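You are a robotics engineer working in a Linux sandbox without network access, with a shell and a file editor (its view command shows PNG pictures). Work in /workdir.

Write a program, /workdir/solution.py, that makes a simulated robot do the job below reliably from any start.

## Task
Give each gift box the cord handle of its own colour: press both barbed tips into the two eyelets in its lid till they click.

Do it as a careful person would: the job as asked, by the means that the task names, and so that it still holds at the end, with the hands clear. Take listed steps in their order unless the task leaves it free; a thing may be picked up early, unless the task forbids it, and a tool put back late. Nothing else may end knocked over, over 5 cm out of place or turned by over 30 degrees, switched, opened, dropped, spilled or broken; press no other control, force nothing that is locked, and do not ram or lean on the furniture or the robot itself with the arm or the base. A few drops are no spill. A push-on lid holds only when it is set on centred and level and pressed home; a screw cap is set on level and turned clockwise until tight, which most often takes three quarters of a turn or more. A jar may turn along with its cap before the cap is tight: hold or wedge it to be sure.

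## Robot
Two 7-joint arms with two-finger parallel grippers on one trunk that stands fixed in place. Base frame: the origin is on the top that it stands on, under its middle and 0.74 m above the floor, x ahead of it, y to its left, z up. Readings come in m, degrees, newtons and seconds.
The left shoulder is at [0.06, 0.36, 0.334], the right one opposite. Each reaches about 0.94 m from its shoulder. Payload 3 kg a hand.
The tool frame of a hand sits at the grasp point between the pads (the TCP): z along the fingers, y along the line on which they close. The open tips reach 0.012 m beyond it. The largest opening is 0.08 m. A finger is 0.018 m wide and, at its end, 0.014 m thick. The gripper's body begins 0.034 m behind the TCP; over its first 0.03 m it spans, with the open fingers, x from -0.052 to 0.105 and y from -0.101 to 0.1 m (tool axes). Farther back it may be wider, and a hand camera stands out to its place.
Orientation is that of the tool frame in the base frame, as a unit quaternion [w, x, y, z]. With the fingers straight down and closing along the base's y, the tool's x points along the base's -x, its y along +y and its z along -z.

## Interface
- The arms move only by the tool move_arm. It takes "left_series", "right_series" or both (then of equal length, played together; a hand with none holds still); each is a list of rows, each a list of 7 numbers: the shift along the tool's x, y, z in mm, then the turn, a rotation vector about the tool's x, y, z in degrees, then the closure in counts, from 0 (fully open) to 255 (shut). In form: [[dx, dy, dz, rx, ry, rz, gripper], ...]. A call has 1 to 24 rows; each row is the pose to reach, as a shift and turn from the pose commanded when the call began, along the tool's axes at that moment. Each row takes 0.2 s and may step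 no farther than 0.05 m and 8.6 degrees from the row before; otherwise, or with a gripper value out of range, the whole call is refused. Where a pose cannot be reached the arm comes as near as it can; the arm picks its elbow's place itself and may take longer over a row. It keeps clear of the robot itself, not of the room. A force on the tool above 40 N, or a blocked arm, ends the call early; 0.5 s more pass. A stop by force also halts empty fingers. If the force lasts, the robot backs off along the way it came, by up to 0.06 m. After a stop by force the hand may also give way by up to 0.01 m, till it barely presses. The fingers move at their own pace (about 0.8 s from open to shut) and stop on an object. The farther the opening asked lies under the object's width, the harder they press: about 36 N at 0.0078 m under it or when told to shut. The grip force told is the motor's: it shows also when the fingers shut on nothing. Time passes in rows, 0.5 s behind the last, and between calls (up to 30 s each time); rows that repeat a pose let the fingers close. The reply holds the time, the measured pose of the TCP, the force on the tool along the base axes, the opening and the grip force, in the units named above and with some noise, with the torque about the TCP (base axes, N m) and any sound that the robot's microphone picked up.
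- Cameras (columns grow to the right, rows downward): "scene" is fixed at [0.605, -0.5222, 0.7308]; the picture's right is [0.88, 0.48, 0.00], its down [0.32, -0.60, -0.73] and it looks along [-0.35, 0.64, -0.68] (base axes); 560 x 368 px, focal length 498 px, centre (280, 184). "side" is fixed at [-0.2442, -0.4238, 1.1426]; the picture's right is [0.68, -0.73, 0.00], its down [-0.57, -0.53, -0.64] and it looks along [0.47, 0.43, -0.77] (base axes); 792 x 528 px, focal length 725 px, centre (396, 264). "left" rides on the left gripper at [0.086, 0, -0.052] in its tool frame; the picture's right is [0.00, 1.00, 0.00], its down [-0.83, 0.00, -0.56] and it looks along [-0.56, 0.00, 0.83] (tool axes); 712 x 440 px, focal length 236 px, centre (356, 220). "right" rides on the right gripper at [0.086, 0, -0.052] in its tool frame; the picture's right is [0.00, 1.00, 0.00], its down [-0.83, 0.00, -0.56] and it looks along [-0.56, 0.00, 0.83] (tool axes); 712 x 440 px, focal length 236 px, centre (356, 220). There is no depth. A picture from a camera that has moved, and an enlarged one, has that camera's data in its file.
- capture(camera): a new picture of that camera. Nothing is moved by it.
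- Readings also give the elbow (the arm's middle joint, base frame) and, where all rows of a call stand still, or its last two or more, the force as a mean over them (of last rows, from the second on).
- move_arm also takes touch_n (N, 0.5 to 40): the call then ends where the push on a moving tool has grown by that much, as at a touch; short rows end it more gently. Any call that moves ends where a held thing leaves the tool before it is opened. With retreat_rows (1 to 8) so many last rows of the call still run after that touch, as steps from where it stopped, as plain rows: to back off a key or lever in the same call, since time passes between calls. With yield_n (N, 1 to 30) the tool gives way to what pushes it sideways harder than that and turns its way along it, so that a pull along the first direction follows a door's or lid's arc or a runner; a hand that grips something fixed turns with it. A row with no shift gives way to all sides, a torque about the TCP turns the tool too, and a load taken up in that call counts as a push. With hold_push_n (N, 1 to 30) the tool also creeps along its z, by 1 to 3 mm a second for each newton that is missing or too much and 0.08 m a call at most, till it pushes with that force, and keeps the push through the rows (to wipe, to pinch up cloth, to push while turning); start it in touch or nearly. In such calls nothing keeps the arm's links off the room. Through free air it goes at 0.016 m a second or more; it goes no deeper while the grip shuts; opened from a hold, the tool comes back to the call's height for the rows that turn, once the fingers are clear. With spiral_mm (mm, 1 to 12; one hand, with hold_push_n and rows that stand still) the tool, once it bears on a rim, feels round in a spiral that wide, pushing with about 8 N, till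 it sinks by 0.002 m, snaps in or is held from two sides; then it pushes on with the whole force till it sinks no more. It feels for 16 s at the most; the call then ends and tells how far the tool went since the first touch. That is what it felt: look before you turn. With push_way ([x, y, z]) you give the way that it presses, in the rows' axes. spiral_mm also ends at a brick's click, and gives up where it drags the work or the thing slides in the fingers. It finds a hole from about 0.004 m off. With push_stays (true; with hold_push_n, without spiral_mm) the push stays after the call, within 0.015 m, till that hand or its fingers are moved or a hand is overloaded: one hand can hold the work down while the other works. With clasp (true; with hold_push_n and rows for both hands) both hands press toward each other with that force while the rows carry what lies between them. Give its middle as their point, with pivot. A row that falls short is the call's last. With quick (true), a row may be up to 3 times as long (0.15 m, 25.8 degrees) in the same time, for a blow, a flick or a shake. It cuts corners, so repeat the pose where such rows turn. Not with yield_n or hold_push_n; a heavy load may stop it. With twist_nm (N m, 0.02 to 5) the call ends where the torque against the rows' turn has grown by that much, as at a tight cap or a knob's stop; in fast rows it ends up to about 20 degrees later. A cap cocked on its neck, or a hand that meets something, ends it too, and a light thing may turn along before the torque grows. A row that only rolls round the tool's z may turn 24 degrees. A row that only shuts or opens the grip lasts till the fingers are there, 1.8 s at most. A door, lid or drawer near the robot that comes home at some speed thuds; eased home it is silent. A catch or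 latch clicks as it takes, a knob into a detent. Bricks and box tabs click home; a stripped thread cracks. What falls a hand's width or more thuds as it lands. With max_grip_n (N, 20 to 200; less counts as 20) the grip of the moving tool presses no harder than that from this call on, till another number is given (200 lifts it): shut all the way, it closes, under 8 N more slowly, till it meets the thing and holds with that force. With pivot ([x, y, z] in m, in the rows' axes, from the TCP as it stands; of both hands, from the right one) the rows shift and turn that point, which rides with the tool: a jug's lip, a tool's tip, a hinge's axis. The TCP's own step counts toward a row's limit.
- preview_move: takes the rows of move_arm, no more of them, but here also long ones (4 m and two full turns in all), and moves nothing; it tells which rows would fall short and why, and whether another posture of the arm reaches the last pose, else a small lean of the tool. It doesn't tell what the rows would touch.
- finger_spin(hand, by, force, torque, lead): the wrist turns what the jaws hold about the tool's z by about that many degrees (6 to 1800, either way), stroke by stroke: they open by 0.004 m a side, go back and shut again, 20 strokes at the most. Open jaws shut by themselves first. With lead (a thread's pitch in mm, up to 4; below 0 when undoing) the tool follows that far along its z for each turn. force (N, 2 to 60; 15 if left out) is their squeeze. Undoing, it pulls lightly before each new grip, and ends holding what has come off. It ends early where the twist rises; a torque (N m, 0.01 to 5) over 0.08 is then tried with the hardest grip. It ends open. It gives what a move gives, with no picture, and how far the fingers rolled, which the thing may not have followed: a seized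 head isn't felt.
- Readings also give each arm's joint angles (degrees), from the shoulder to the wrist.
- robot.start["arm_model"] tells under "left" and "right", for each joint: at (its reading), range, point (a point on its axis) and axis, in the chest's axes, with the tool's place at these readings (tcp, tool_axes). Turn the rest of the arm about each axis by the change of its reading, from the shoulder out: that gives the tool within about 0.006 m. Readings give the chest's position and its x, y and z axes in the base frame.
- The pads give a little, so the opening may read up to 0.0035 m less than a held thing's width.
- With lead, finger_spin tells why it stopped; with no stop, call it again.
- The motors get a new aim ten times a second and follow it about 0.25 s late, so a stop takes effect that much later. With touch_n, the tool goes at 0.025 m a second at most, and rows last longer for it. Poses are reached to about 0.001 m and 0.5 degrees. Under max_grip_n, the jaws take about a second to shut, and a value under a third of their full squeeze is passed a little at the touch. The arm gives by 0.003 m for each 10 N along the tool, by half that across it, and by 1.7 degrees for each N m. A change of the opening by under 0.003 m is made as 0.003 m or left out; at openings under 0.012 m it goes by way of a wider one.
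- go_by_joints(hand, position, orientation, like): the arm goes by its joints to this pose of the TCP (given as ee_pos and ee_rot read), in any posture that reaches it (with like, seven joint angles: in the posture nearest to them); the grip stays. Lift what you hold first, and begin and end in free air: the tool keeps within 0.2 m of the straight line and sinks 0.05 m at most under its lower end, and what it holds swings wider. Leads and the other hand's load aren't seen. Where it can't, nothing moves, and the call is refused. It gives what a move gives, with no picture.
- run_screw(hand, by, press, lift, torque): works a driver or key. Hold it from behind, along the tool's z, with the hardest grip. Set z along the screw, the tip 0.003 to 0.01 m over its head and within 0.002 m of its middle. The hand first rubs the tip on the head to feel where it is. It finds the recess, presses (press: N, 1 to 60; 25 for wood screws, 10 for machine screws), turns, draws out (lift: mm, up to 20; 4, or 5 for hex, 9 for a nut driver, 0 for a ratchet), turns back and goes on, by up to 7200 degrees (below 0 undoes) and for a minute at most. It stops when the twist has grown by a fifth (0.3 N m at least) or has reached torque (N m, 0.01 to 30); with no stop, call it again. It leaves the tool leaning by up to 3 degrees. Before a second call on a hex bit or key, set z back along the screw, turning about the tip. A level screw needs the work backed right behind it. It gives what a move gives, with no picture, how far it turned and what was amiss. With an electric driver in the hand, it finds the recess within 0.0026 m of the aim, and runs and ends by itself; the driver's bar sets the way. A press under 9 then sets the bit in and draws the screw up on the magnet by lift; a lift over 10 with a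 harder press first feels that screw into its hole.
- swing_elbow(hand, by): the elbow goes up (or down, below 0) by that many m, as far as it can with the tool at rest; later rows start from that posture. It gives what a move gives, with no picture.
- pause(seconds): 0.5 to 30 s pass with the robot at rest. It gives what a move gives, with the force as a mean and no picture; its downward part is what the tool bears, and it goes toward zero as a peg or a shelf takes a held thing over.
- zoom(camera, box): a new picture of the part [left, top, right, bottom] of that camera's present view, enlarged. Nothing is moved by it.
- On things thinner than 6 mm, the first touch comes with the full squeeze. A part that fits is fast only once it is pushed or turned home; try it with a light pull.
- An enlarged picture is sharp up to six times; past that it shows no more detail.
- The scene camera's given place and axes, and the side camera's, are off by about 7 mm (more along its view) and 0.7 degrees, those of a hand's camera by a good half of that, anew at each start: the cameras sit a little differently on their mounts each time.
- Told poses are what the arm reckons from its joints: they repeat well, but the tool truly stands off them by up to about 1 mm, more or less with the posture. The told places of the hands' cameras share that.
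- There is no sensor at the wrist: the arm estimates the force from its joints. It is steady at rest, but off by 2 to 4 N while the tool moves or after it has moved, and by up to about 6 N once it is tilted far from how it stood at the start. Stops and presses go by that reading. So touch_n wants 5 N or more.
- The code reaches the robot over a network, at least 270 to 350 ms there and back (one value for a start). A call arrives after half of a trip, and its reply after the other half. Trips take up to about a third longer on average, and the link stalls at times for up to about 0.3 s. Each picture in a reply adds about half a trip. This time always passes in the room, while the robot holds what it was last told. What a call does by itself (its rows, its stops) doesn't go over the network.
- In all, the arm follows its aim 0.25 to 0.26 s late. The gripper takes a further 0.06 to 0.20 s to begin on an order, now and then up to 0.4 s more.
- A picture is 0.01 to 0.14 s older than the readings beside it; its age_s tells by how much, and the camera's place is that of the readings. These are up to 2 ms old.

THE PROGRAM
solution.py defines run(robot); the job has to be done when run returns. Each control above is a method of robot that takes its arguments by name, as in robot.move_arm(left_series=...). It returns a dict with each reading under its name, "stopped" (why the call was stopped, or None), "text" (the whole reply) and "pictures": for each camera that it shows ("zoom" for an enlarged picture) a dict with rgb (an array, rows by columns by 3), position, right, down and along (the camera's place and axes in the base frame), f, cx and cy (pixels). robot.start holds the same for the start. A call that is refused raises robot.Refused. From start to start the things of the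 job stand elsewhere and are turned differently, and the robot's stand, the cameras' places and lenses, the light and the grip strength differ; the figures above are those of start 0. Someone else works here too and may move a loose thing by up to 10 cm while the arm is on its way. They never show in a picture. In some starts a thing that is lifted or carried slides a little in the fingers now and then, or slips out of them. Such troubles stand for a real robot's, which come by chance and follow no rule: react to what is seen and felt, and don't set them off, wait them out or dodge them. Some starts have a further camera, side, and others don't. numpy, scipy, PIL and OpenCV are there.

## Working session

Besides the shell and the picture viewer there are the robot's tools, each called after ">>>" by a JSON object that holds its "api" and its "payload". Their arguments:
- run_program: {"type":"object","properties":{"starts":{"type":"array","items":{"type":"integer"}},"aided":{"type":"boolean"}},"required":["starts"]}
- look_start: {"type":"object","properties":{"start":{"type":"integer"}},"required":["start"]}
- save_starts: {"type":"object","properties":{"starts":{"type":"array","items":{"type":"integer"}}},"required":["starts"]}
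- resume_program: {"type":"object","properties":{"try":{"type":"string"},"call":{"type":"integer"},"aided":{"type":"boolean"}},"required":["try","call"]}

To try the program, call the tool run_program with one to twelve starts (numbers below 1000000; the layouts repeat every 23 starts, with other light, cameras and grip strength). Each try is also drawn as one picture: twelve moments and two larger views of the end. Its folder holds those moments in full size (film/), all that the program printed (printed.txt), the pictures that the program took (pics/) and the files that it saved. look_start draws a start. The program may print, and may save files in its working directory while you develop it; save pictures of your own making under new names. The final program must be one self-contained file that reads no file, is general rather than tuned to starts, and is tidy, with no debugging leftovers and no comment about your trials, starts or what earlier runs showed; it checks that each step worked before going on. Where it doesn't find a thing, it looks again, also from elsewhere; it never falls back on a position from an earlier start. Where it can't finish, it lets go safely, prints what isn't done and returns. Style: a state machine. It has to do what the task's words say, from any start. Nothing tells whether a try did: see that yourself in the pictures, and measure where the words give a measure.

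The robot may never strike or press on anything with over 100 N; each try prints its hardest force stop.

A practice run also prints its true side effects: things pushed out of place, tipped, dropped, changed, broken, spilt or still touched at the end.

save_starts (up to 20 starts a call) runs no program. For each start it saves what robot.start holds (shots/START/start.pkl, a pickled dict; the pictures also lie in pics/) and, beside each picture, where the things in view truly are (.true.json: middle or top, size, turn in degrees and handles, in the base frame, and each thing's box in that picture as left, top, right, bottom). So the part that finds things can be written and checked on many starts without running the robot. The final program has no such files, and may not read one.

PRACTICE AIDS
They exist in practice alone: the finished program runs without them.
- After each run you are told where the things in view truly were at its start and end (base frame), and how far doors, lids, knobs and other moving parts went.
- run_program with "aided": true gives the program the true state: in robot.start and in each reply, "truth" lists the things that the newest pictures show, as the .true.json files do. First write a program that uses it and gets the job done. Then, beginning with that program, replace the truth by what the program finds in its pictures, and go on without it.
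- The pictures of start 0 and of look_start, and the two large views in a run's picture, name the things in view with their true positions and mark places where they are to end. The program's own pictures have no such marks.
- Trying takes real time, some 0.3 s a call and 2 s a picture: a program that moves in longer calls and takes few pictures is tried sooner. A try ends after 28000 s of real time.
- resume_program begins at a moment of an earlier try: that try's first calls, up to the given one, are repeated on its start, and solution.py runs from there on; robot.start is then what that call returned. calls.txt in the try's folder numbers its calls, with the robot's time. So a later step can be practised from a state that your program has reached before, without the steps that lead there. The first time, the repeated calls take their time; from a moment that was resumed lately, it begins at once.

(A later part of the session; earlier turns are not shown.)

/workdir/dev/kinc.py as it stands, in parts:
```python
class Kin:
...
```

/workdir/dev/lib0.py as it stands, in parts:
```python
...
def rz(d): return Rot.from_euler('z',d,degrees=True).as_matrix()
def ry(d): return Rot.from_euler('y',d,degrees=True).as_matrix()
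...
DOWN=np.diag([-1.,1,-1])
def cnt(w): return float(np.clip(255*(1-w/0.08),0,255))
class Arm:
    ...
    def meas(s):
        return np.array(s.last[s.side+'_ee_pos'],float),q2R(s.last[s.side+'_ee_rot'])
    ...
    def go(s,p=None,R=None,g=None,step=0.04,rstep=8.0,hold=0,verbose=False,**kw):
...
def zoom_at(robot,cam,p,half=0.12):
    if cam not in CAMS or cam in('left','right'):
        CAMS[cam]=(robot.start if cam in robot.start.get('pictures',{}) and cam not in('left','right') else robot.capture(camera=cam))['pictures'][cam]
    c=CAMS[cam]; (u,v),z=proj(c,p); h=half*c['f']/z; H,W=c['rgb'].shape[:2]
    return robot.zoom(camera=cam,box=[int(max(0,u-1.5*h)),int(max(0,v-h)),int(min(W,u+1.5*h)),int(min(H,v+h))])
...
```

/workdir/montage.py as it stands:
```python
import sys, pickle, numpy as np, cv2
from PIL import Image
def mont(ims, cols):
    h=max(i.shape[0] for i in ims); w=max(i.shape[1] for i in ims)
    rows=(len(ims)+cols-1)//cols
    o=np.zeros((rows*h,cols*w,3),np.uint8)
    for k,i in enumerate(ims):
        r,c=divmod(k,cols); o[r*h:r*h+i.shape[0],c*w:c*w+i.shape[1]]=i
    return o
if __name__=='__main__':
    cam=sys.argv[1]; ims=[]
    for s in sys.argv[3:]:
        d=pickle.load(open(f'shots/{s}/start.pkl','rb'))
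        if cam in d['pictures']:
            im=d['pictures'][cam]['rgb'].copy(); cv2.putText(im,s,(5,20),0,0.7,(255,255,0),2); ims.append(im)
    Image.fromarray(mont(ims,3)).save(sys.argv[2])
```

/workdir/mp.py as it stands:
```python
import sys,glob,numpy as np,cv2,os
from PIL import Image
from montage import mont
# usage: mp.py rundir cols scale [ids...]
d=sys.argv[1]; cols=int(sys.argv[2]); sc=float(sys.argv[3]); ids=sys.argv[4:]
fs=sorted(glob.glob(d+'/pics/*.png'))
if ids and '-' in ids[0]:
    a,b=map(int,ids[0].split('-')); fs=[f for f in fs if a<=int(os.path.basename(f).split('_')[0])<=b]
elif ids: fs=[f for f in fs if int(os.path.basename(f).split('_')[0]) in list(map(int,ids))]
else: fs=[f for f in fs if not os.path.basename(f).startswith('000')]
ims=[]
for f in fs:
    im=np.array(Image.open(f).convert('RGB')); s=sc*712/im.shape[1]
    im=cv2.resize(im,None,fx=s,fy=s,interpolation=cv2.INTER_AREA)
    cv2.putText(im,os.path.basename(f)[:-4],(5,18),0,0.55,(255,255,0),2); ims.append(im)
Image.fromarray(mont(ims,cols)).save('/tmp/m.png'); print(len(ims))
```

>>> {"api": "run_program", "payload": {"starts": [0], "aided": true}}

```text
start 0: the program ran to its end; ended at 31 s after 22 calls; force stops 0; side effects: gb purple cord left is still touched; picture: runs/003_start0/film.png
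truly, at the start (base frame, m): purple cord handle middle [0.228, 0.011, 0.003]; purple cord tip middle [0.293, 0.051, 0.007], turned -81.0 degrees; purple cord tip middle [0.302, -0.008, 0.007], turned -81.0 degrees; pink cord handle middle [0.237, -0.12, 0.003]; pink cord tip middle [0.296, -0.073, 0.007], turned -75.0 degrees; pink cord tip middle [0.312, -0.131, 0.007], turned -75.0 degrees; green cord handle middle [0.24, 0.312, 0.003]; green cord tip middle [0.316, 0.306, 0.007], turned -118.0 degrees; green cord tip middle [0.288, 0.253, 0.007], turned -118.0 degrees; purple cord spool middle [0.635, 0.53, 0.045], turned -90.0 degrees; purple gift box middle [0.449, 0.236, 0.03], turned -78.0 degrees; handle chart middle [0.613, 0.127, 0.113], turned -92.0 degrees; green gift box middle [0.445, -0.124, 0.03], turned -117.0 degrees; pink gift box middle [0.435, 0.044, 0.03], turned -84.0 degrees; green webbing roll middle [0.625, -0.38, 0.013], turned -90.0 degrees
truly, at the end (base frame, m): purple cord handle middle [0.3, 0.048, 0.084]; purple cord tip middle [0.293, 0.051, 0.158], turned 101.0 degrees; purple cord tip middle [0.303, -0.014, 0.007], turned -127.0 degrees; pink cord handle middle [0.237, -0.12, 0.003]; pink cord tip middle [0.296, -0.073, 0.007], turned -75.0 degrees; pink cord tip middle [0.312, -0.131, 0.007], turned -75.0 degrees; green cord handle middle [0.24, 0.312, 0.003]; green cord tip middle [0.316, 0.306, 0.007], turned -118.0 degrees; green cord tip middle [0.288, 0.253, 0.007], turned -118.0 degrees; purple gift box middle [0.449, 0.236, 0.03], turned -78.0 degrees; pink gift box middle [0.435, 0.044, 0.03], turned -84.0 degrees; green gift box middle [0.445, -0.124, 0.03], turned -117.0 degrees; handle chart middle [0.613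, 0.127, 0.113], turned -92.0 degrees; purple cord spool middle [0.635, 0.53, 0.045], turned -90.0 degrees
663] err mm [ 0.7261  0.4386 -0.2   ] deg [-0.34 -0.06  0.05] F [-2.2, -0.4, 1.0] w 0.0117 35.8 q [73.6, 1.4, -10.5, 147.6, -69.5, 27.6, 26.4] stop None []
right t 29.6 at [0.2878 0.0503 0.1664] err mm [ 0.7261  0.2386 -0.1   ] deg [-0.33  0.23 -0.35] F [-1.4, 0.1, 0.5] w 0.0117 36.0 q [71.7, 1.3, -8.7, 147.6, -70.0, 27.4, 116.4] stop None []
[{'name': 'purple cord handle', 'centre': [0.3, 0.048, 0.084], 'corners': [[0.283, 0.003, 0.007], [0.289, -0.004, 0.007], [0.313, 0.062, 0.124], [0.305, 0.059, 0.072]], 'top_z': 0.178}, {'name': 'purple cord tip', 'centre': [0.293, 0.051, 0.158], 'size': [0.013, 0.013, 0.036], 'yaw': 101.0, 'tilt': 24, 'foot_top_z': [0.138, 0.177]}, {'name': 'purple cord tip', 'centre': [0.303, -0.014, 0.007], 'size': [0.013, 0.013, 0.036], 'yaw': -127.0, 'tilt': 90, 'foot_top_z': [-0.001, 0.014]}, {'name': 'pink cord handle', 'centre': [0.237, -0.12, 0.003], 'corners': [[0.201, -0.105, 0.002], [0.213, -0.151, 0.002], [0.296, -0.135, 0.007], [0.28, -0.077, 0.007]], 'top_z': 0.007}, {'name': 'pink cord tip', 'centre': [0.296, -0.073, 0.007], 'size': [0.013, 0.013, 0.036], 'yaw': -75.0, 'tilt': 90, 'foot_top_z': [0.0, 0.013]}, {'name': 'pink cord tip', 'centre': [0.312, -0.131, 0.007], 'size': [0.013, 0.013, 0.036], 'yaw': -75.0, 'tilt': 90, 'foot_top_z': [0.0, 0.013]}, {'name': 'green cord handle', 'centre': [0.24, 0.312, 0.003], 'corners': [[0.202, 0.306, 0.002], [0.273, 0.261, 0.007], [0.301, 0.314, 0.007], [0.224, 0.348, 0.002]], 'top_z': 0.007}, {'name': 'green cord tip', 'centre': [0.316, 0.306, 0.007], 'size': [0.013, 0.013, 0.036], 'yaw': -118.0, 'tilt': 90, 'foot_top_z': [0.0, 0.013]}, {'name': 'green cord tip', 'centre': [0.288, 0.253,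 0.007], 'size': [0.013, 0.013, 0.036], 'yaw': -118.0, 'tilt': 90, 'foot_top_z': [0.0, 0.013]}, {'name': 'purple gift box', 'centre': [0.449, 0.236, 0.03], 'size': [0.12, 0.075, 0.06], 'yaw': -78.0, 'tilt': 0, 'foot_top_z': [0.0, 0.06]}, {'name': 'pink gift box', 'centre': [0.435, 0.044, 0.03], 'size': [0.12, 0.075, 0.06], 'yaw': -84.0, 'tilt': 0, 'foot_top_z': [0.0, 0.06]}, {'name': 'green gift box', 'centre': [0.445, -0.124, 0.03], 'size': [0.12, 0.075, 0.06], 'yaw': -117.0, 'tilt': 0, 'foot_top_z': [0.0, 0.06]}, {'name': 'handle chart', 'centre': [0.613, 0.127, 0.113], 'size': [0.42, 0.17, 0.225], 'yaw': -92.0, 'tilt': 0, 'foot_top_z': [0.0, 0.225]}, {'name': 'purple cord spool', 'centre': [0.635, 0.53, 0.045], 'size': [0.092, 0.092, 0.09], 'yaw': -90.0, 'tilt': 0, 'foot_top_z': [0.0, 0.09]}]
```

```bash
cd /workdir; grep -E '^(right t|left t|ik|jgo)' runs/003_start0/printed.txt | cut -c1-220; python3 mp.py runs/003_start0 3 0.8
```

```text
right t 2.7 at [ 0.3498 -0.1004  0.2996] err mm [-0.2 -0.4 -0.4] deg [ 0.   -0.11  0.11] F [-0.2, 1.1, 0.8] w 0.0801 0.1 q [28.5, -26.4, 13.0, 149.9, 6.9, 56.0, 36.4] stop None []
ik [ 81.   8. -18. 146. -77.  24. -54.] 9.308066568865095e-06
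jgo 5.8 [77.2, 8.1, -14.5, 145.7, -77.8, 24.7, -53.8] [0.2868, 0.0502, 0.1269] None
left t 7.6 at [0.3597 0.3604 0.1996] err mm [-0.3  0.4 -0.4] deg [-0.11 -0.11  0.  ] F [1.3, 0.0, 0.4] w 0.0801 0.1 q [-5.9, -32.9, 7.4, 172.0, 5.9, 40.7, -4.1] stop None []
left t 10.9 at [0.3601 0.3299 0.0798] err mm [ 0.1 -0.1 -0.2] deg [ 0.  -0.2  0. ] F [1.1, -0.1, 0.4] w 0.0801 0.0 q [-12.0, -1.2, 17.8, 167.2, 61.3, 23.5, -143.0] stop None []
right t 12.6 at [0.2869 0.0492 0.056 ] err mm [-0.1739 -0.8614 -0.5   ] deg [-0.27  0.21 -0.06] F [-1.0, 0.4, -0.6] w 0.035 0.1 q [76.8, 20.8, -14.3, 140.3, -90.8, 21.9, -37.7] stop None []
right t 15.9 at [0.2871 0.0493 0.0155] err mm [ 0.0261 -0.7614  3.5   ] deg [-0.27  0.21 -0.06] F [-2.4, -0.7, 0.4] w 0.035 0.1 q [77.9, 28.4, -15.0, 136.2, -97.5, 20.5, -28.6] stop stopped in row 3 (right hand): the for
right t 19.2 at [0.2874 0.0492 0.0154] err mm [ 0.3 -0.1 -0.1] deg [0. 0. 0.] F [-1.8, -0.8, -0.2] w 0.0117 36.1 q [77.9, 28.4, -15.1, 136.2, -97.5, 20.5, -28.7] stop None []
right t 21.3 at [0.2878 0.0494 0.1665] err mm [ 0.7261 -0.6614 -0.    ] deg [-0.01 -0.38  0.03] F [-1.6, -0.6, 0.0] w 0.0117 35.9 q [75.6, 1.3, -12.5, 147.7, -69.1, 27.5, -63.9] stop None []
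right t 25.4 at [0.2878 0.0505 0.1663] err mm [ 0.7261  0.4386 -0.2   ] deg [-0.34 -0.06  0.05] F [-2.2, -0.4, 1.0] w 0.0117 35.8 q [73.6, 1.4, -10.5, 147.6, -69.5, 27.6, 26.4] stop None []
right t 29.6 at [0.2878 0.0503 0.1664] err mm [ 0.7261  0.2386 -0.1   ] deg [-0.33  0.23 -0.35] F [-1.4, 0.1, 0.5] w 0.0117 36.0 q [71.7, 1.3, -8.7, 147.6, -70.0, 27.4, 116.4] stop None []
12
```

View /tmp/m.png

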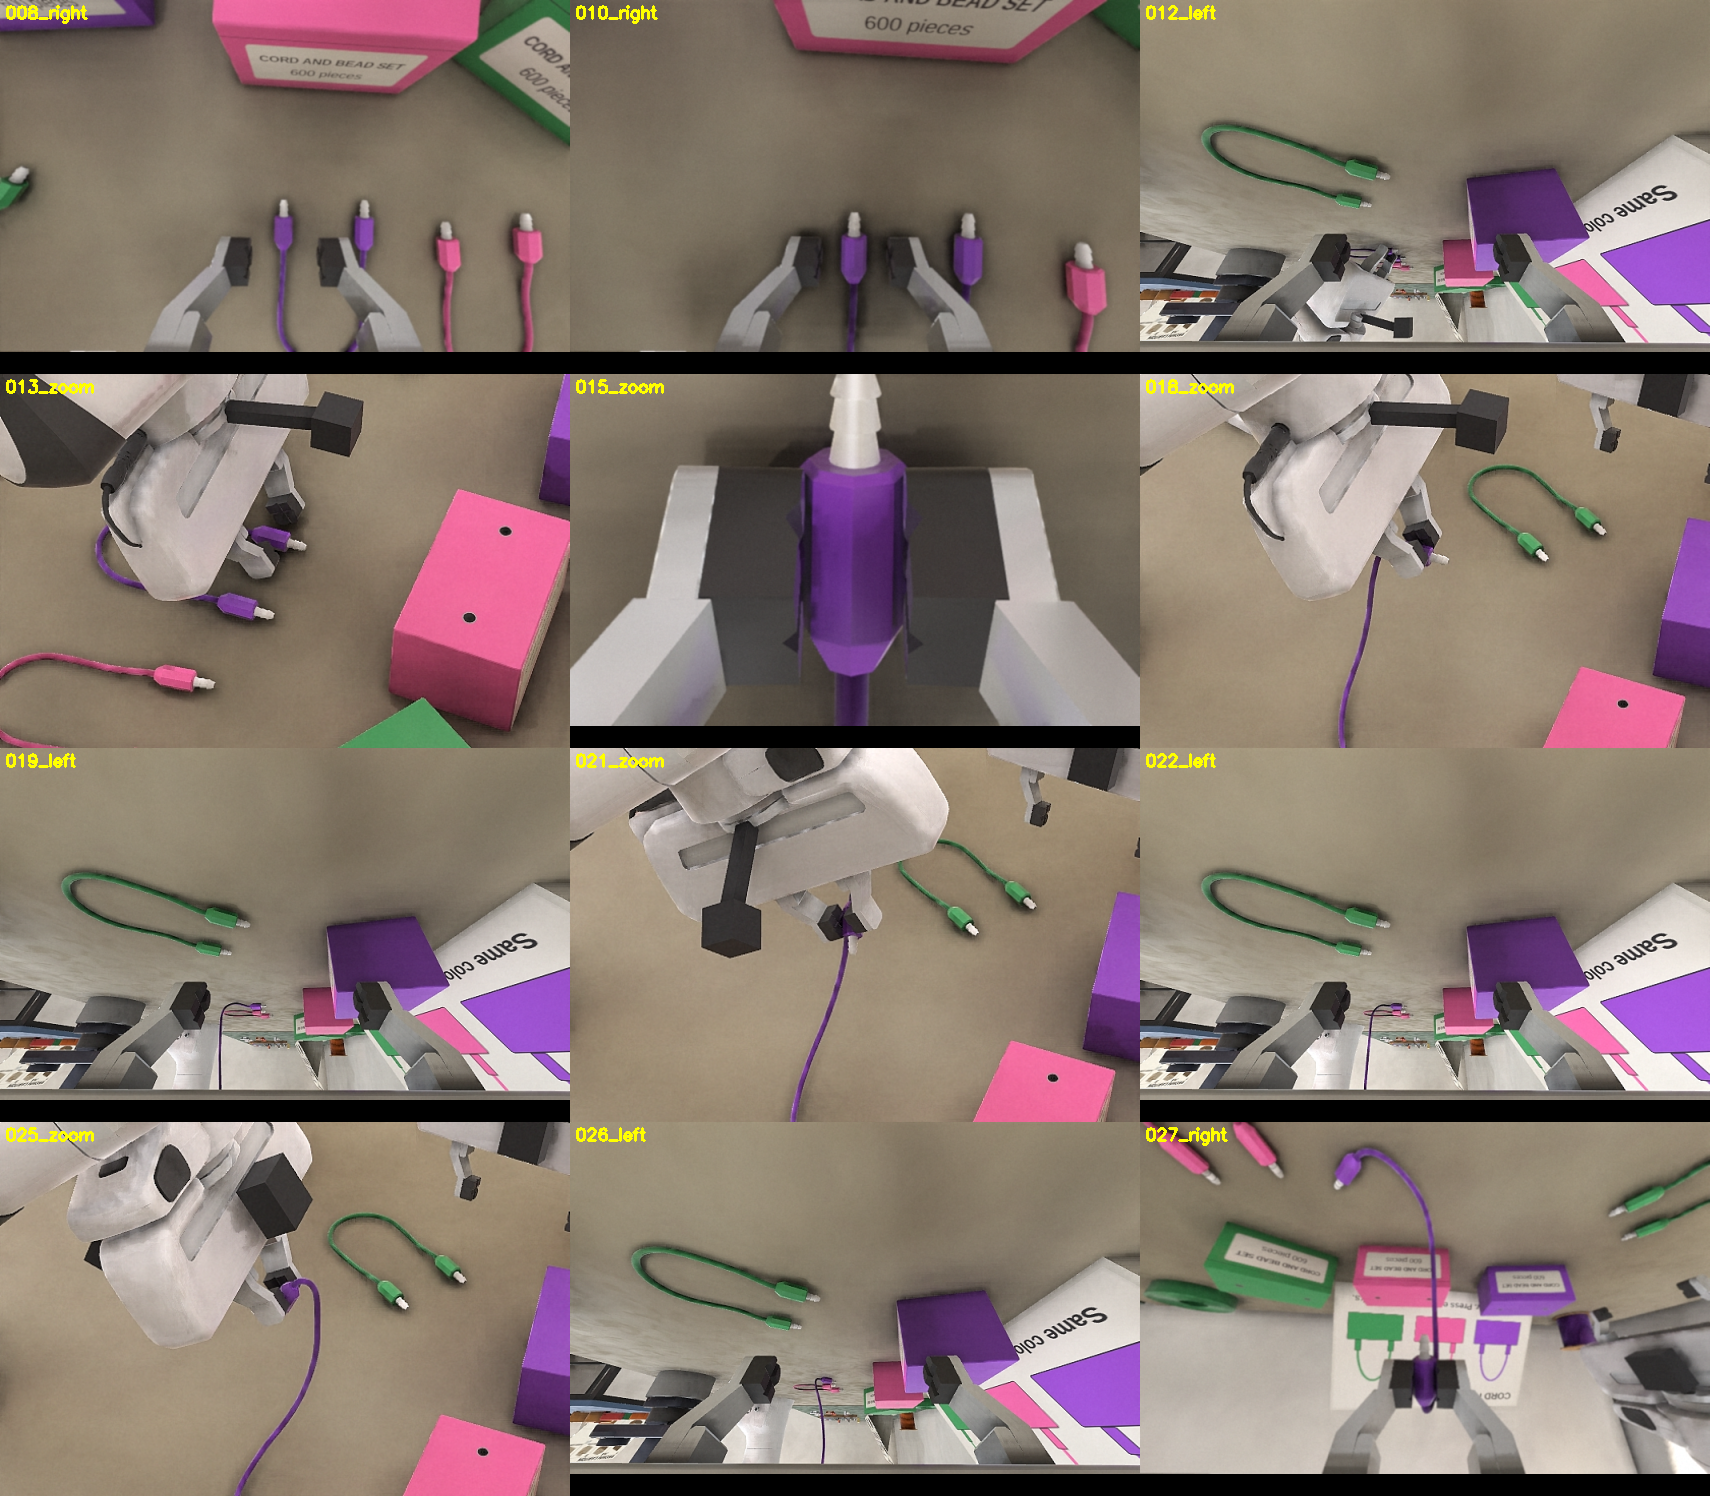

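```bash
cd /workdir/dev; cat > e3.py <<'E'
CAMP=np.array([0.086,0,-0.052]); CAMA=np.array([-0.5624,0,0.8269])
def view(A,target,dist,az,pitch):
    R=rz(az)@ry(pitch)@DOWN
    p=np.array(target)-R@CAMA*dist-R@CAMP
    A.go(p,R)
def run(robot):
    A=Arm(robot,'right'); K=Kin(robot.start,'right')
    B=Arm(robot,'left'); KL=Kin(robot.start,'left')
    A.go([0.35,-0.1,0.3],DOWN)
    T=[0.435,0.044,0.06]
    log=[]
    for dist,az,pitch in [(0.28,0,15),(0.28,0,-10),(0.28,-60,0),(0.2,-60,20),(0.2,-110,20),(0.2,0,20),(0.2,60,20),(0.28,60,0),(0.2,100,10),(0.16,0,0),(0.2,-30,-25)]:
        view(A,T,dist,az,pitch)
        r=robot.capture(camera='right'); log.append(r)
        r=robot.zoom(camera='right',box=[238,147,474,293]); log.append(r)
    pickle.dump(log,open('log.pkl','wb'))
    # hand outline
    A.go([0.3,-0.05,0.25],DOWN,g=cnt(0.03))
    B.go([0.3,0.36,0.25],DOWN)
    B.go([0.3,0.33,0.22],rz(-90)@ry(-56)@DOWN)
    robot.capture(camera='left')
    log=[]
    for az in (0,90,45):
        A.go(None,rz(az)@DOWN)
        log.append(zoom_at(robot,'left',A.p+[0,0,0.08],0.13))
    pickle.dump(log,open('log2.pkl','wb'))
E
cat lib0.py kinc.py e3.py > ../solution.py
```

```text
(no output)
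```

>>> {"api": "run_program", "payload": {"starts": [0]}}

```text
start 0: the program crashed; ended at 46 s after 41 calls; force stops 0; side effects: none; picture: runs/004_start0/film.png
truly, at the start (base frame, m): purple cord handle middle [0.228, 0.011, 0.003]; purple cord tip middle [0.293, 0.051, 0.007], turned -81.0 degrees; purple cord tip middle [0.302, -0.008, 0.007], turned -81.0 degrees; pink cord handle middle [0.237, -0.12, 0.003]; pink cord tip middle [0.296, -0.073, 0.007], turned -75.0 degrees; pink cord tip middle [0.312, -0.131, 0.007], turned -75.0 degrees; green cord handle middle [0.24, 0.312, 0.003]; green cord tip middle [0.316, 0.306, 0.007], turned -118.0 degrees; green cord tip middle [0.288, 0.253, 0.007], turned -118.0 degrees; purple cord spool middle [0.635, 0.53, 0.045], turned -90.0 degrees; purple gift box middle [0.449, 0.236, 0.03], turned -78.0 degrees; handle chart middle [0.613, 0.127, 0.113], turned -92.0 degrees; green gift box middle [0.445, -0.124, 0.03], turned -117.0 degrees; pink gift box middle [0.435, 0.044, 0.03], turned -84.0 degrees; green webbing roll middle [0.625, -0.38, 0.013], turned -90.0 degrees
truly, at the end (base frame, m): purple cord handle middle [0.228, 0.011, 0.003]; purple cord tip middle [0.293, 0.051, 0.007], turned -81.0 degrees; purple cord tip middle [0.302, -0.008, 0.007], turned -81.0 degrees; pink cord handle middle [0.237, -0.12, 0.003]; pink cord tip middle [0.296, -0.073, 0.007], turned -75.0 degrees; pink cord tip middle [0.312, -0.131, 0.007], turned -75.0 degrees; green cord handle middle [0.24, 0.312, 0.003]; green cord tip middle [0.316, 0.306, 0.007], turned -118.0 degrees; green cord tip middle [0.288, 0.253, 0.007], turned -118.0 degrees; green gift box middle [0.445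, -0.124, 0.03], turned -117.0 degrees; pink gift box middle [0.435, 0.044, 0.03], turned -84.0 degrees; purple gift box middle [0.449, 0.236, 0.03], turned -78.0 degrees; handle chart middle [0.613, 0.127, 0.113], turned -92.0 degrees; purple cord spool middle [0.635, 0.53, 0.045], turned -90.0 degrees
0.12 -0.14] F [-0.4, 1.0, -1.2] w 0.0801 0.0 q [70.7, 26.7, -24.7, 105.9, 6.8, 69.5, -17.1] stop None []
right t 26.6 at [ 0.3997 -0.0181  0.2395] err mm [ 0.436  -0.2034 -0.032 ] deg [-0.04 -0.16  0.1 ] F [-0.4, -0.2, 0.7] w 0.0801 0.1 q [72.7, -4.4, -27.5, 138.1, -2.8, 45.7, -12.6] stop None []
right t 29.6 at [0.4364 0.0378 0.1759] err mm [ 0.2905  0.0924 -0.3557] deg [-0.    0.18  0.07] F [-0.9, 0.6, 0.6] w 0.0801 0.1 q [73.2, 16.7, -25.3, 122.3, -1.1, 48.9, -50.7] stop None []
right t 33.9 at [0.4314 0.0436 0.1403] err mm [ 0.384 -0.4   -0.004] deg [-0.34 -0.    0.34] F [0.7, -1.0, -0.5] w 0.0801 0.1 q [81.7, 20.4, -33.9, 127.2, 19.2, 37.0, 34.2] stop None []
right t 36.6 at [0.3736 0.08   0.1518] err mm [0.8806 0.0423 0.2338] deg [-0.08 -0.18  0.42] F [-1.0, -0.7, 0.4] w 0.0801 0.0 q [118.7, 29.3, -58.8, 129.7, -0.7, 35.5, 94.2] stop None []
right t 39.7 at [ 0.3001 -0.0503  0.2497] err mm [ 0.1 -0.3 -0.3] deg [-0.23 -0.34 -0.23] F [-0.9, 1.4, -1.0] w 0.0299 0.0 q [113.0, -39.9, -60.7, 151.0, -41.3, 58.5, 83.3] stop None []
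left t 42.4 at [0.2998 0.3599 0.2499] err mm [-0.2 -0.1 -0.1] deg [-0.11 -0.11  0.  ] F [0.2, 0.5, 2.1] w 0.0801 0.1 q [-40.0, -73.4, 45.5, 173.7, 44.3, 77.7, -35.4] stop None []
left t 43.4 at [0.3    0.359  0.2488] err mm [ 0.  29.  28.8] deg [-42.24  42.35 -79.64] F [-0.7, 0.3, 0.6] w 0.0801 0.2 q [-44.3, -78.1, 48.6, 173.8, 49.8, 82.2, -42.4] stop None []
right t 44.8 at [ 0.3    -0.0499  0.2502] err mm [0.  0.1 0.2] deg [-0.11 -0.34 -0.11] F [-0.5, 0.9, -1.4] w 0.0299 0.0 q [113.0, -39.8, -60.7, 150.9, -41.1, 58.6, 83.3] stop None []
Traceback (most recent call last):
  File "solution.py", line 108, in run
    log.append(zoom_at(robot,'left',A.p+[0,0,0.08],0.13))
               ~~~~~~~^^^^^^^^^^^^^^^^^^^^^^^^^^^^^^^^^^
  File "solution.py", line 51, in zoom_at
    return robot.zoom(camera=cam,box=[int(max(0,u-1.5*h)),int(max(0,v-h)),int(min(W,u+1.5*h)),int(min(H,v+h))])
           ~~~~~~~~~~^^^^^^^^^^^^^^^^^^^^^^^^^^^^^^^^^^^^^^^^^^^^^^^^^^^^^^^^^^^^^^^^^^^^^^^^^^^^^^^^^^^^^^^^^^
Refused: -817 is not a number from 0 to 712
```

```bash
cd /workdir; ls runs/004_start0; cat > dev/cal1.py <<'E'
import pickle,numpy as np,cv2
from scipy.optimize import least_squares
from scipy.spatial.transform import Rotation as Rot
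from PIL import Image
import sys; sys.path.insert(0,'.')
from montage import mont
np.set_printoptions(precision=4,suppress=True,linewidth=200)
log=pickle.load(open('runs/004_start0/log.pkl','rb'))
E=[]
for c,yaw in [((0.449,0.236),-78),((0.435,0.044),-84),((0.445,-0.124),-117)]:
    d=np.array([np.cos(np.radians(yaw)),np.sin(np.radians(yaw))])
    for s in(-1,1): E.append([*(np.array(c)+s*0.0365*d),0.06])
E=np.array(E)
def axes(c): return np.array([c['right'],c['down'],c['along']]).T
def proj(c,P,x=np.zeros(8)):
    R=axes(c); p=c['position']+R@x[:3]; R=R@Rot.from_rotvec(x[3:6]).as_matrix()
    d=(P-p)@R; n=d[...,:2]/d[...,2:]
    n=n*(1+x[6]+x[7]*(n**2).sum(-1,keepdims=True))
    return n*c['f']+[c['cx'],c['cy']],d[...,2]
obs=[];ims=[]
for r in log:
    c=list(r['pictures'].values())[0]; im=c['rgb'].astype(np.float32); vis=c['rgb'].copy()
    uv,z=proj(c,E)
    for k in range(6):
        u,v=uv[k]; rad=c['f']*0.012/z[k]
        if z[k]<0 or not(rad<u<712-rad and rad<v<440-rad): continue
        x0,y0,x1,y1=int(u-rad),int(v-rad),int(u+rad)+1,int(v+rad)+1
        pa=im[y0:y1,x0:x1]; ch=pa.max(2)-pa.min(2); bg=np.median(ch)
        if bg<30: continue
        w=np.clip((0.8-ch/bg)/0.6,0,1)
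        n,lab,st,_=cv2.connectedComponentsWithStats((w>0.1).astype(np.uint8))
        if n!=2 : continue
        yy,xx=np.mgrid[y0:y1,x0:x1]; m=w*(cv2.dilate((lab==1).astype(np.uint8),np.ones((3,3)))>0)
        if st[1,0]==0 or st[1,1]==0 or st[1,0]+st[1,2]==x1-x0 or st[1,1]+st[1,3]==y1-y0: continue
        o=np.array([(m*xx).sum(),(m*yy).sum()])/m.sum()+0.5
        obs.append((c,k,o)); cv2.circle(vis,tuple(o.astype(int).tolist()),10,(255,255,0))
    ims.append(cv2.resize(vis,None,fx=.6,fy=.6))
Image.fromarray(mont(ims,4)).save('/tmp/m.png')
for mode in range(3):
    def unpack(x):
        cx=x[:8].copy()
        if mode<2: cx[6:]=0
        P=x[8:].reshape(6,3).copy()
        if mode==0: P[:,2]=0.06
        return cx,P
    def res(x):
        cx,P=unpack(x); o=[]
        for c,k,uv in obs:
            p,z=proj(c,P[k],cx); o.append((p-uv)*z/c['f']*1000)
        return np.concatenate(o)
    s=least_squares(res,np.r_[np.zeros(8),E.ravel()],loss='soft_l1',f_scale=0.3)
    cx,P=unpack(s.x); print(mode,len(obs),'cam mm',cx[:3]*1000,'deg',np.degrees(cx[3:6]),cx[6:],'rms',np.sqrt((s.fun**2).mean())); print(P); print(np.linalg.norm(P[::2]-P[1::2],axis=1))
    if mode==0:
        for (c,k,uv),e in zip(obs,s.fun.reshape(-1,2)): print(round(c['f']),k,uv.round(1),e.round(2))
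E
python3 dev/cal1.py
```

```text
calls.txt
film
film.png
log.pkl
pics
printed.txt
solution.py
0 75 cam mm [-0.1415 -2.1414  2.253 ] deg [-0.4114  0.0014 -0.4402] [0. 0.] rms 0.1841558478589683
[[ 0.4424  0.2711  0.06  ]
 [ 0.4567  0.2006  0.06  ]
 [ 0.4321  0.079   0.06  ]
 [ 0.4394  0.0074  0.06  ]
 [ 0.4616 -0.0924  0.06  ]
 [ 0.4291 -0.1566  0.06  ]]
[0.0719 0.072  0.072 ]
236 0 [548.3 227.6] [-0.34  0.06]
236 1 [486.5 238.1] [-0.35  0.09]
236 2 [386.6 217.8] [-0.06  0.11]
236 3 [325.9 223.2] [-0.08  0.09]
236 4 [244.7 239.5] [-0.12  0.08]
236 5 [185.6 213.5] [0.1 0.2]
710 2 [448.6 212.9] [-0.04  0.28]
710 3 [265.6 229.2] [0.01 0.25]
236 0 [544.7 225.5] [ 0.21 -0.09]
236 1 [481.6 233.2] [ 0.08 -0.11]
236 2 [385.6 218.4] [ 0.18 -0.3 ]
236 3 [325.3 222.4] [-0.11 -0.26]
236 4 [247.5 234.2] [-0.07 -0.31]
236 5 [183.3 215.2] [-0.02 -0.35]
710 2 [445.9 215.3] [ 0.11 -0.21]
710 3 [263.3 227.4] [ 0.06 -0.26]
710 4 [ 28.9 263.2] [ 0.03 -0.33]
236 1 [468.  103.4] [ 0.17 -0.02]
236 2 [370.3 196. ] [ 0.15 -0.07]
236 3 [345.  241.7] [ 0.12 -0.15]
236 4 [325.9 291.5] [ 0.24 -0.12]
710 2 [398.6 147.8] [ 0.21 -0.13]
710 3 [322.4 285.2] [ 0.18 -0.17]
236 1 [493.5  51.7] [-0.05  0.27]
236 2 [373.9 182.9] [-0.03  0.25]
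236 3 [338.3 257.9] [-0.03  0.26]
236 4 [307.9 349.8] [0.08 0.24]
236 5 [250.7 381.2] [0.02 0.24]
710 2 [409.7 107.9] [-0.01  0.32]
710 3 [302.6 334. ] [-0.02  0.32]
236 2 [337.5 183.3] [0.1  0.23]
236 3 [374.5 257.6] [0.02 0.15]
236 4 [429.1 340.4] [ 0.01 -0.02]
236 5 [415.5 397.9] [-0.11 -0.12]
710 2 [300.2 109.2] [0.07 0.17]
710 3 [411.5 333.2] [0.02 0.09]
236 0 [624.4 231.2] [-0.04 -0.08]
236 1 [537.9 246.4] [-0.05 -0.05]
236 2 [398.8 217.5] [-0.    0.07]
236 3 [313.8 225.2] [0.09 0.1 ]
236 4 [200.1 248.7] [0.28 0.1 ]
236 5 [117.1 211.5] [0.48 0.24]
710 2 [484.9 211.9] [0.04 0.03]
710 3 [228.7 235.6] [ 0.14 -0.01]
236 0 [456.7 404.4] [-0.07  0.07]
236 1 [415.2 362.8] [-0.04  0.02]
236 2 [379.6 252.8] [-0.04  0.1 ]
236 3 [330.  185.5] [-0.    0.15]
236 4 [233.3  81.1] [0.07 0.27]
710 2 [427.3 319. ] [0.03 0.09]
710 3 [277.3 116.3] [0.1 0.1]
236 1 [395.1 299.1] [-0.12  0.  ]
236 2 [372.8 239.4] [-0.02 -0.01]
236 3 [337.2 198.4] [-0.12 -0.03]
236 4 [259.5 127. ] [-0.13 -0.11]
236 5 [232.6  27.5] [-0.13 -0.08]
710 2 [406.8 278.3] [-0.  -0.1]
710 3 [299.4 154.8] [-0.03 -0.14]
236 0 [318.2 384.8] [-0.02  0.15]
236 1 [312.3 344.6] [0.04 0.21]
236 2 [353.1 256.6] [-0.05  0.22]
236 3 [359.5 178.6] [-0.04  0.23]
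710 2 [347.2 330.4] [-0.05  0.25]
710 3 [366.3  95.3] [-0.02  0.26]
236 0 [684.8 230.5] [-0.    0.01]
236 1 [572.3 246.1] [-0.05 -0.11]
236 2 [409.2 217.3] [-0.08 -0.22]
236 3 [302.8 225.9] [-0.14 -0.3 ]
236 4 [170.4 249.9] [-0.2  -0.42]
236 5 [ 50.1 212.3] [-0.15 -0.47]
710 2 [515.9 211.4] [-0.09 -0.27]
710 3 [195.3 237. ] [-0.15 -0.32]
236 1 [591.5 173.1] [ 0.19 -0.49]
236 2 [393.5 207.4] [-0.03 -0.63]
710 2 [469.4 182.2] [-0.12 -0.6 ]
1 75 cam mm [-0.1935 -1.8721  1.2547] deg [-0.4515  0.0116 -0.4673] [0. 0.] rms 0.11010411207653628
[[ 0.4423  0.2714  0.0609]
 [ 0.4567  0.2008  0.0609]
 [ 0.432   0.079   0.061 ]
 [ 0.4395  0.0074  0.061 ]
 [ 0.4616 -0.0924  0.0613]
 [ 0.4291 -0.1566  0.0613]]
[0.0721 0.072  0.072 ]
2 75 cam mm [-0.1894 -1.9014  1.4159] deg [-0.4624  0.0107 -0.4779] [ 0.0011 -0.0006] rms 0.10943249868668982
[[ 0.4423  0.2711  0.0609]
 [ 0.4566  0.2006  0.0609]
 [ 0.432   0.0789  0.061 ]
 [ 0.4395  0.0074  0.0611]
 [ 0.4616 -0.0922  0.0613]
 [ 0.4292 -0.1564  0.0612]]
[0.072  0.0719 0.0719]
```

View /tmp/m.png

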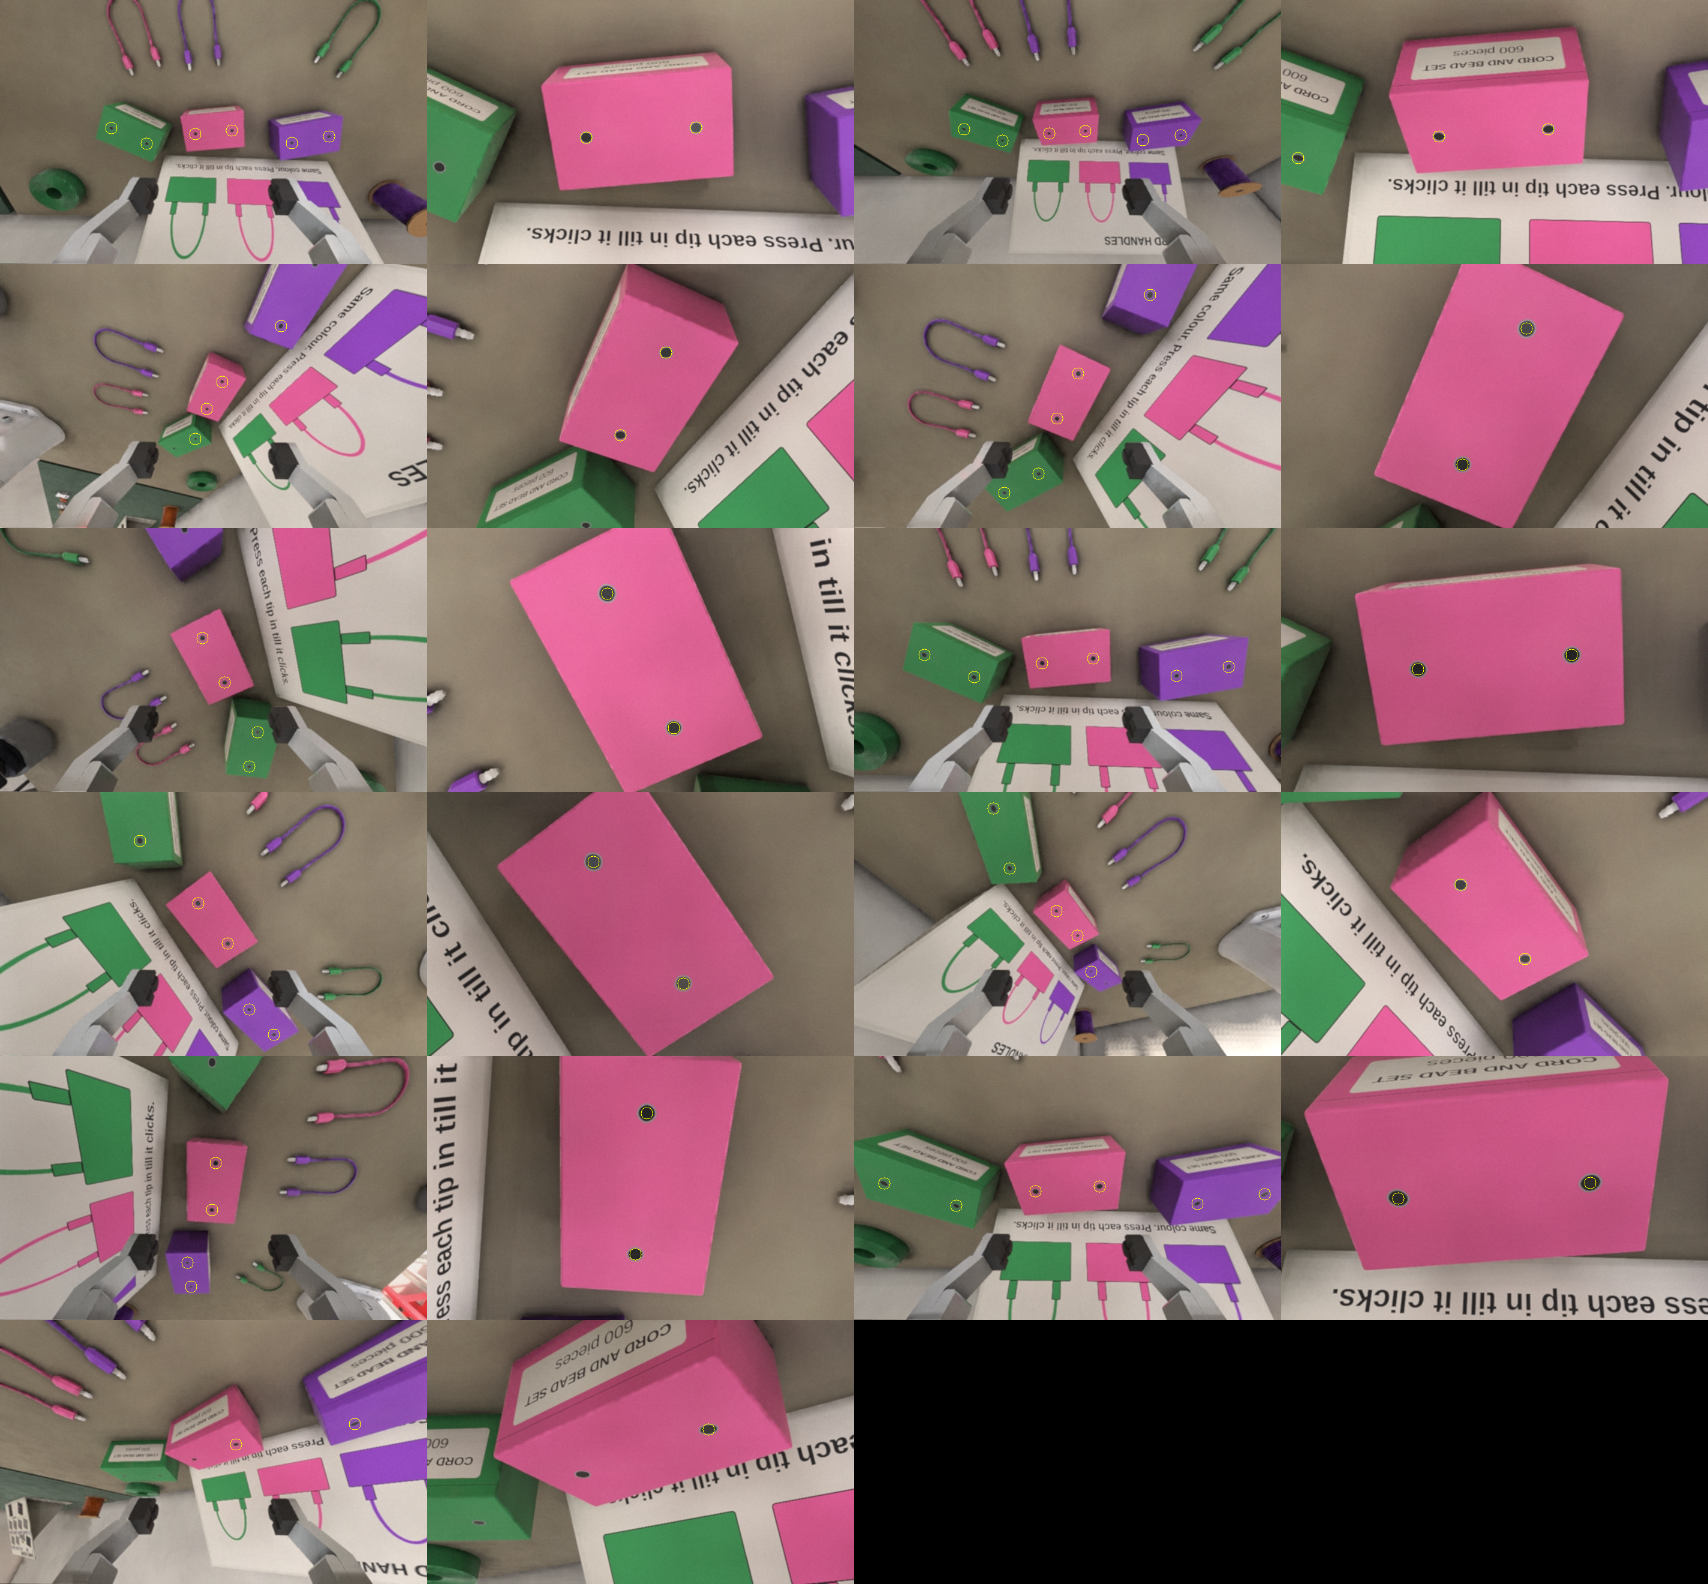

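```bash
cd /workdir/dev; cat > e4.py <<'E'
def run(robot):
    A=Arm(robot,'right'); K=Kin(robot.start,'right')
    c=robot.start['pictures']['scene']
    P=np.array([0.35,-0.05,0.2]); d=P-c['position']; d/=np.linalg.norm(d)
    z=np.array([0,0,-1.]); z-=d*(z@d); z/=np.linalg.norm(z)
    R=np.array([np.cross(d,z),d,z]).T
    A.go([0.35,-0.1,0.3],DOWN)
    log=[]
    A.go(P,R,g=cnt(0.03))
    log.append((zoom_at(robot,'scene',A.p-z*0.1,0.14),A.meas()))
    A.go(P,R@rz(90))
    log.append((zoom_at(robot,'scene',A.p-z*0.1,0.14),A.meas()))
    A.go(P,R@rz(-90))
    log.append((zoom_at(robot,'scene',A.p-z*0.1,0.14),A.meas()))
    # tip from straight above
    tip=np.array([0.293,0.051,0.0065])
    for az,pitch,dist in [(9,34,0.13),(-81,34,0.13)]:
        R=rz(az)@ry(pitch)@DOWN
        p=tip-R@np.array([-0.5624,0,0.8269])*dist-R@np.array([0.086,0,-0.052])
        A.go(p+[0,0,0.05],R); A.go(p,R)
        log.append((robot.zoom(camera='right',box=[297,183,415,257]),A.meas()))
        A.go(p+[0,0,0.1],R)
    pickle.dump(log,open('log.pkl','wb'))
E
cat lib0.py kinc.py e4.py > ../solution.py
```

```text
(no output)
```

>>> {"api": "run_program", "payload": {"starts": [0], "aided": true}}

```text
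start 0: the program ran to its end; ended at 31 s after 15 calls; force stops 1, the hardest at 40 N; side effects: none; picture: runs/005_start0/film.png
truly, at the start (base frame, m): purple cord handle middle [0.228, 0.011, 0.003]; purple cord tip middle [0.293, 0.051, 0.007], turned -81.0 degrees; purple cord tip middle [0.302, -0.008, 0.007], turned -81.0 degrees; pink cord handle middle [0.237, -0.12, 0.003]; pink cord tip middle [0.296, -0.073, 0.007], turned -75.0 degrees; pink cord tip middle [0.312, -0.131, 0.007], turned -75.0 degrees; green cord handle middle [0.24, 0.312, 0.003]; green cord tip middle [0.316, 0.306, 0.007], turned -118.0 degrees; green cord tip middle [0.288, 0.253, 0.007], turned -118.0 degrees; purple cord spool middle [0.635, 0.53, 0.045], turned -90.0 degrees; purple gift box middle [0.449, 0.236, 0.03], turned -78.0 degrees; handle chart middle [0.613, 0.127, 0.113], turned -92.0 degrees; green gift box middle [0.445, -0.124, 0.03], turned -117.0 degrees; pink gift box middle [0.435, 0.044, 0.03], turned -84.0 degrees; green webbing roll middle [0.625, -0.38, 0.013], turned -90.0 degrees
truly, at the end (base frame, m): purple cord handle middle [0.228, 0.011, 0.003]; purple cord tip middle [0.293, 0.051, 0.007], turned -81.0 degrees; purple cord tip middle [0.302, -0.008, 0.007], turned -81.0 degrees; pink cord handle middle [0.237, -0.12, 0.003]; pink cord tip middle [0.296, -0.073, 0.007], turned -75.0 degrees; pink cord tip middle [0.312, -0.131, 0.007], turned -75.0 degrees; green cord handle middle [0.24, 0.312, 0.003]; green cord tip middle [0.316, 0.306, 0.007], turned -118.0 degrees; green cord tip middle [0.288, 0.253, 0.007], turned -118.0 degrees; pink gift box middle [0.435, 0.044, 0.03], turned -84.0 degrees; green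 gift box middle [0.445, -0.124, 0.03], turned -117.0 degrees; purple cord spool middle [0.635, 0.53, 0.045], turned -90.0 degrees; purple gift box middle [0.449, 0.236, 0.03], turned -78.0 degrees; handle chart middle [0.613, 0.127, 0.113], turned -92.0 degrees
right t 2.7 at [ 0.3498 -0.1004  0.2996] err mm [-0.2 -0.4 -0.4] deg [ 0.   -0.11  0.11] F [-0.2, 1.1, 0.8] w 0.0801 0.1 q [28.5, -26.4, 13.0, 149.9, 6.9, 56.0, 36.4] stop None []
right t 5.1 at [ 0.3504 -0.0495  0.1996] err mm [ 0.4  0.5 -0.4] deg [ 0.24 -0.09  0.21] F [-1.5, -0.6, 0.7] w 0.0299 0.0 q [28.6, 6.7, 33.2, 134.4, -41.2, 74.6, 58.2] stop None []
right t 11.3 at [ 0.3504 -0.05    0.1997] err mm [ 0.4  0.  -0.3] deg [-0.08 -0.02  0.08] F [-2.5, 1.0, -0.9] w 0.0299 0.0 q [145.0, 49.7, -84.9, 137.3, 10.7, 60.9, 106.8] stop None []
right t 17.2 at [ 0.3508 -0.0504  0.1995] err mm [ 0.8 -0.4 -0.5] deg [ 0.12  0.1  -0.29] F [-0.6, 0.0, -0.5] w 0.0299 0.0 q [124.1, 11.6, -63.6, 135.9, -29.8, 67.1, -41.3] stop None []
right t 21.2 at [0.3344 0.058  0.0956] err mm [0.1955 0.4738 0.2978] deg [-0.1   0.08  0.33] F [0.5, -0.5, -0.7] w 0.0299 0.1 q [95.5, 40.8, -50.1, 114.1, 50.1, 79.9, 8.1] stop None []
right t 22.7 at [0.3338 0.0577 0.0521] err mm [-0.4045  0.1738  6.7978] deg [-0.07  0.18  0.22] F [0.9, 0.7, 0.1] w 0.0299 0.0 q [93.3, 46.0, -46.9, 112.8, 53.8, 77.7, 5.6] stop stopped in row 2 (right hand): the force on the tool passed its limit at 40 N (the readings are from after the stop); the commanded pose is now the measured one []
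right t 24.6 at [0.3335 0.0569 0.1451] err mm [-0.7045 -0.6262 -0.2022] deg [ 0.04  0.07 -0.11] F [1.7, 0.0, -0.4] w 0.0299 0.0 q [98.8, 35.2, -54.4, 114.9, 45.9, 82.8, 10.8] stop None []
right t 27.8 at [0.299  0.0099 0.0947] err mm [-0.5262  0.1045 -0.6022] deg [-0.09 -0.45 -0.01] F [0.4, 0.1, 0.3] w 0.0299 0.0 q [118.1, 20.2, -60.0, 149.1, 105.5, 37.2, 46.3] stop None []
right t 29.0 at [0.2998 0.0097 0.0448] err mm [ 0.2738 -0.0955 -0.5022] deg [ 0.03 -0.37 -0.14] F [0.1, -1.0, 1.5] w 0.0299 0.2 q [112.1, 32.1, -53.2, 146.3, 115.0, 45.5, 41.0] stop None []
right t 30.8 at [0.2997 0.0095 0.1448] err mm [ 0.1738 -0.2955 -0.5022] deg [ 0.03 -0.37 -0.14] F [0.8, 0.1, -0.3] w 0.0299 0.1 q [125.1, 2.8, -67.4, 151.7, 89.7, 23.8, 55.4] stop None []
```

```bash
cd /workdir; cat > dev/outl.py <<'E'
import pickle,numpy as np,cv2,sys
from PIL import Image
sys.path.insert(0,'.')
from montage import mont
log=pickle.load(open('runs/005_start0/log.pkl','rb'))
ims=[]
for k,(r,(p,R)) in enumerate(log[:3]):
    c=r['pictures']['zoom']
    a=R[:,0] if k==0 else R[:,1]
    s=np.arange(-140,140,0.4)/1000; t=np.arange(-240,30,0.4)/1000
    P=p+s[None,:,None]*a+t[:,None,None]*R[:,2]-c['position']
    u=c['cx']+c['f']*(P@c['right'])/(P@c['along'])-.5; v=c['cy']+c['f']*(P@c['down'])/(P@c['along'])-.5
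    im=cv2.remap(c['rgb'],u.astype('f4'),v.astype('f4'),cv2.INTER_CUBIC); im=(255*(im/255)**0.7).astype(np.uint8)
    for x in range(-140,140,20):
        for z in range(-240,30,20):
            cv2.circle(im,(int((x+140)/.4),int((z+240)/.4)),2,(255,0,0) if x and z else (0,255,255),-1)
        cv2.putText(im,str(x),(int((x+140)/.4)-10,670),0,0.4,(255,255,0))
    for z in range(-240,30,20): cv2.putText(im,str(z),(2,int((z+240)/.4)+4),0,0.4,(255,255,0))
    ims.append(im)
ims.append(log[4][0]['pictures']['zoom']['rgb'])
Image.fromarray(mont(ims,2)).save('/tmp/m.png')
E
python3 dev/outl.py
```

```text
(no output)
```

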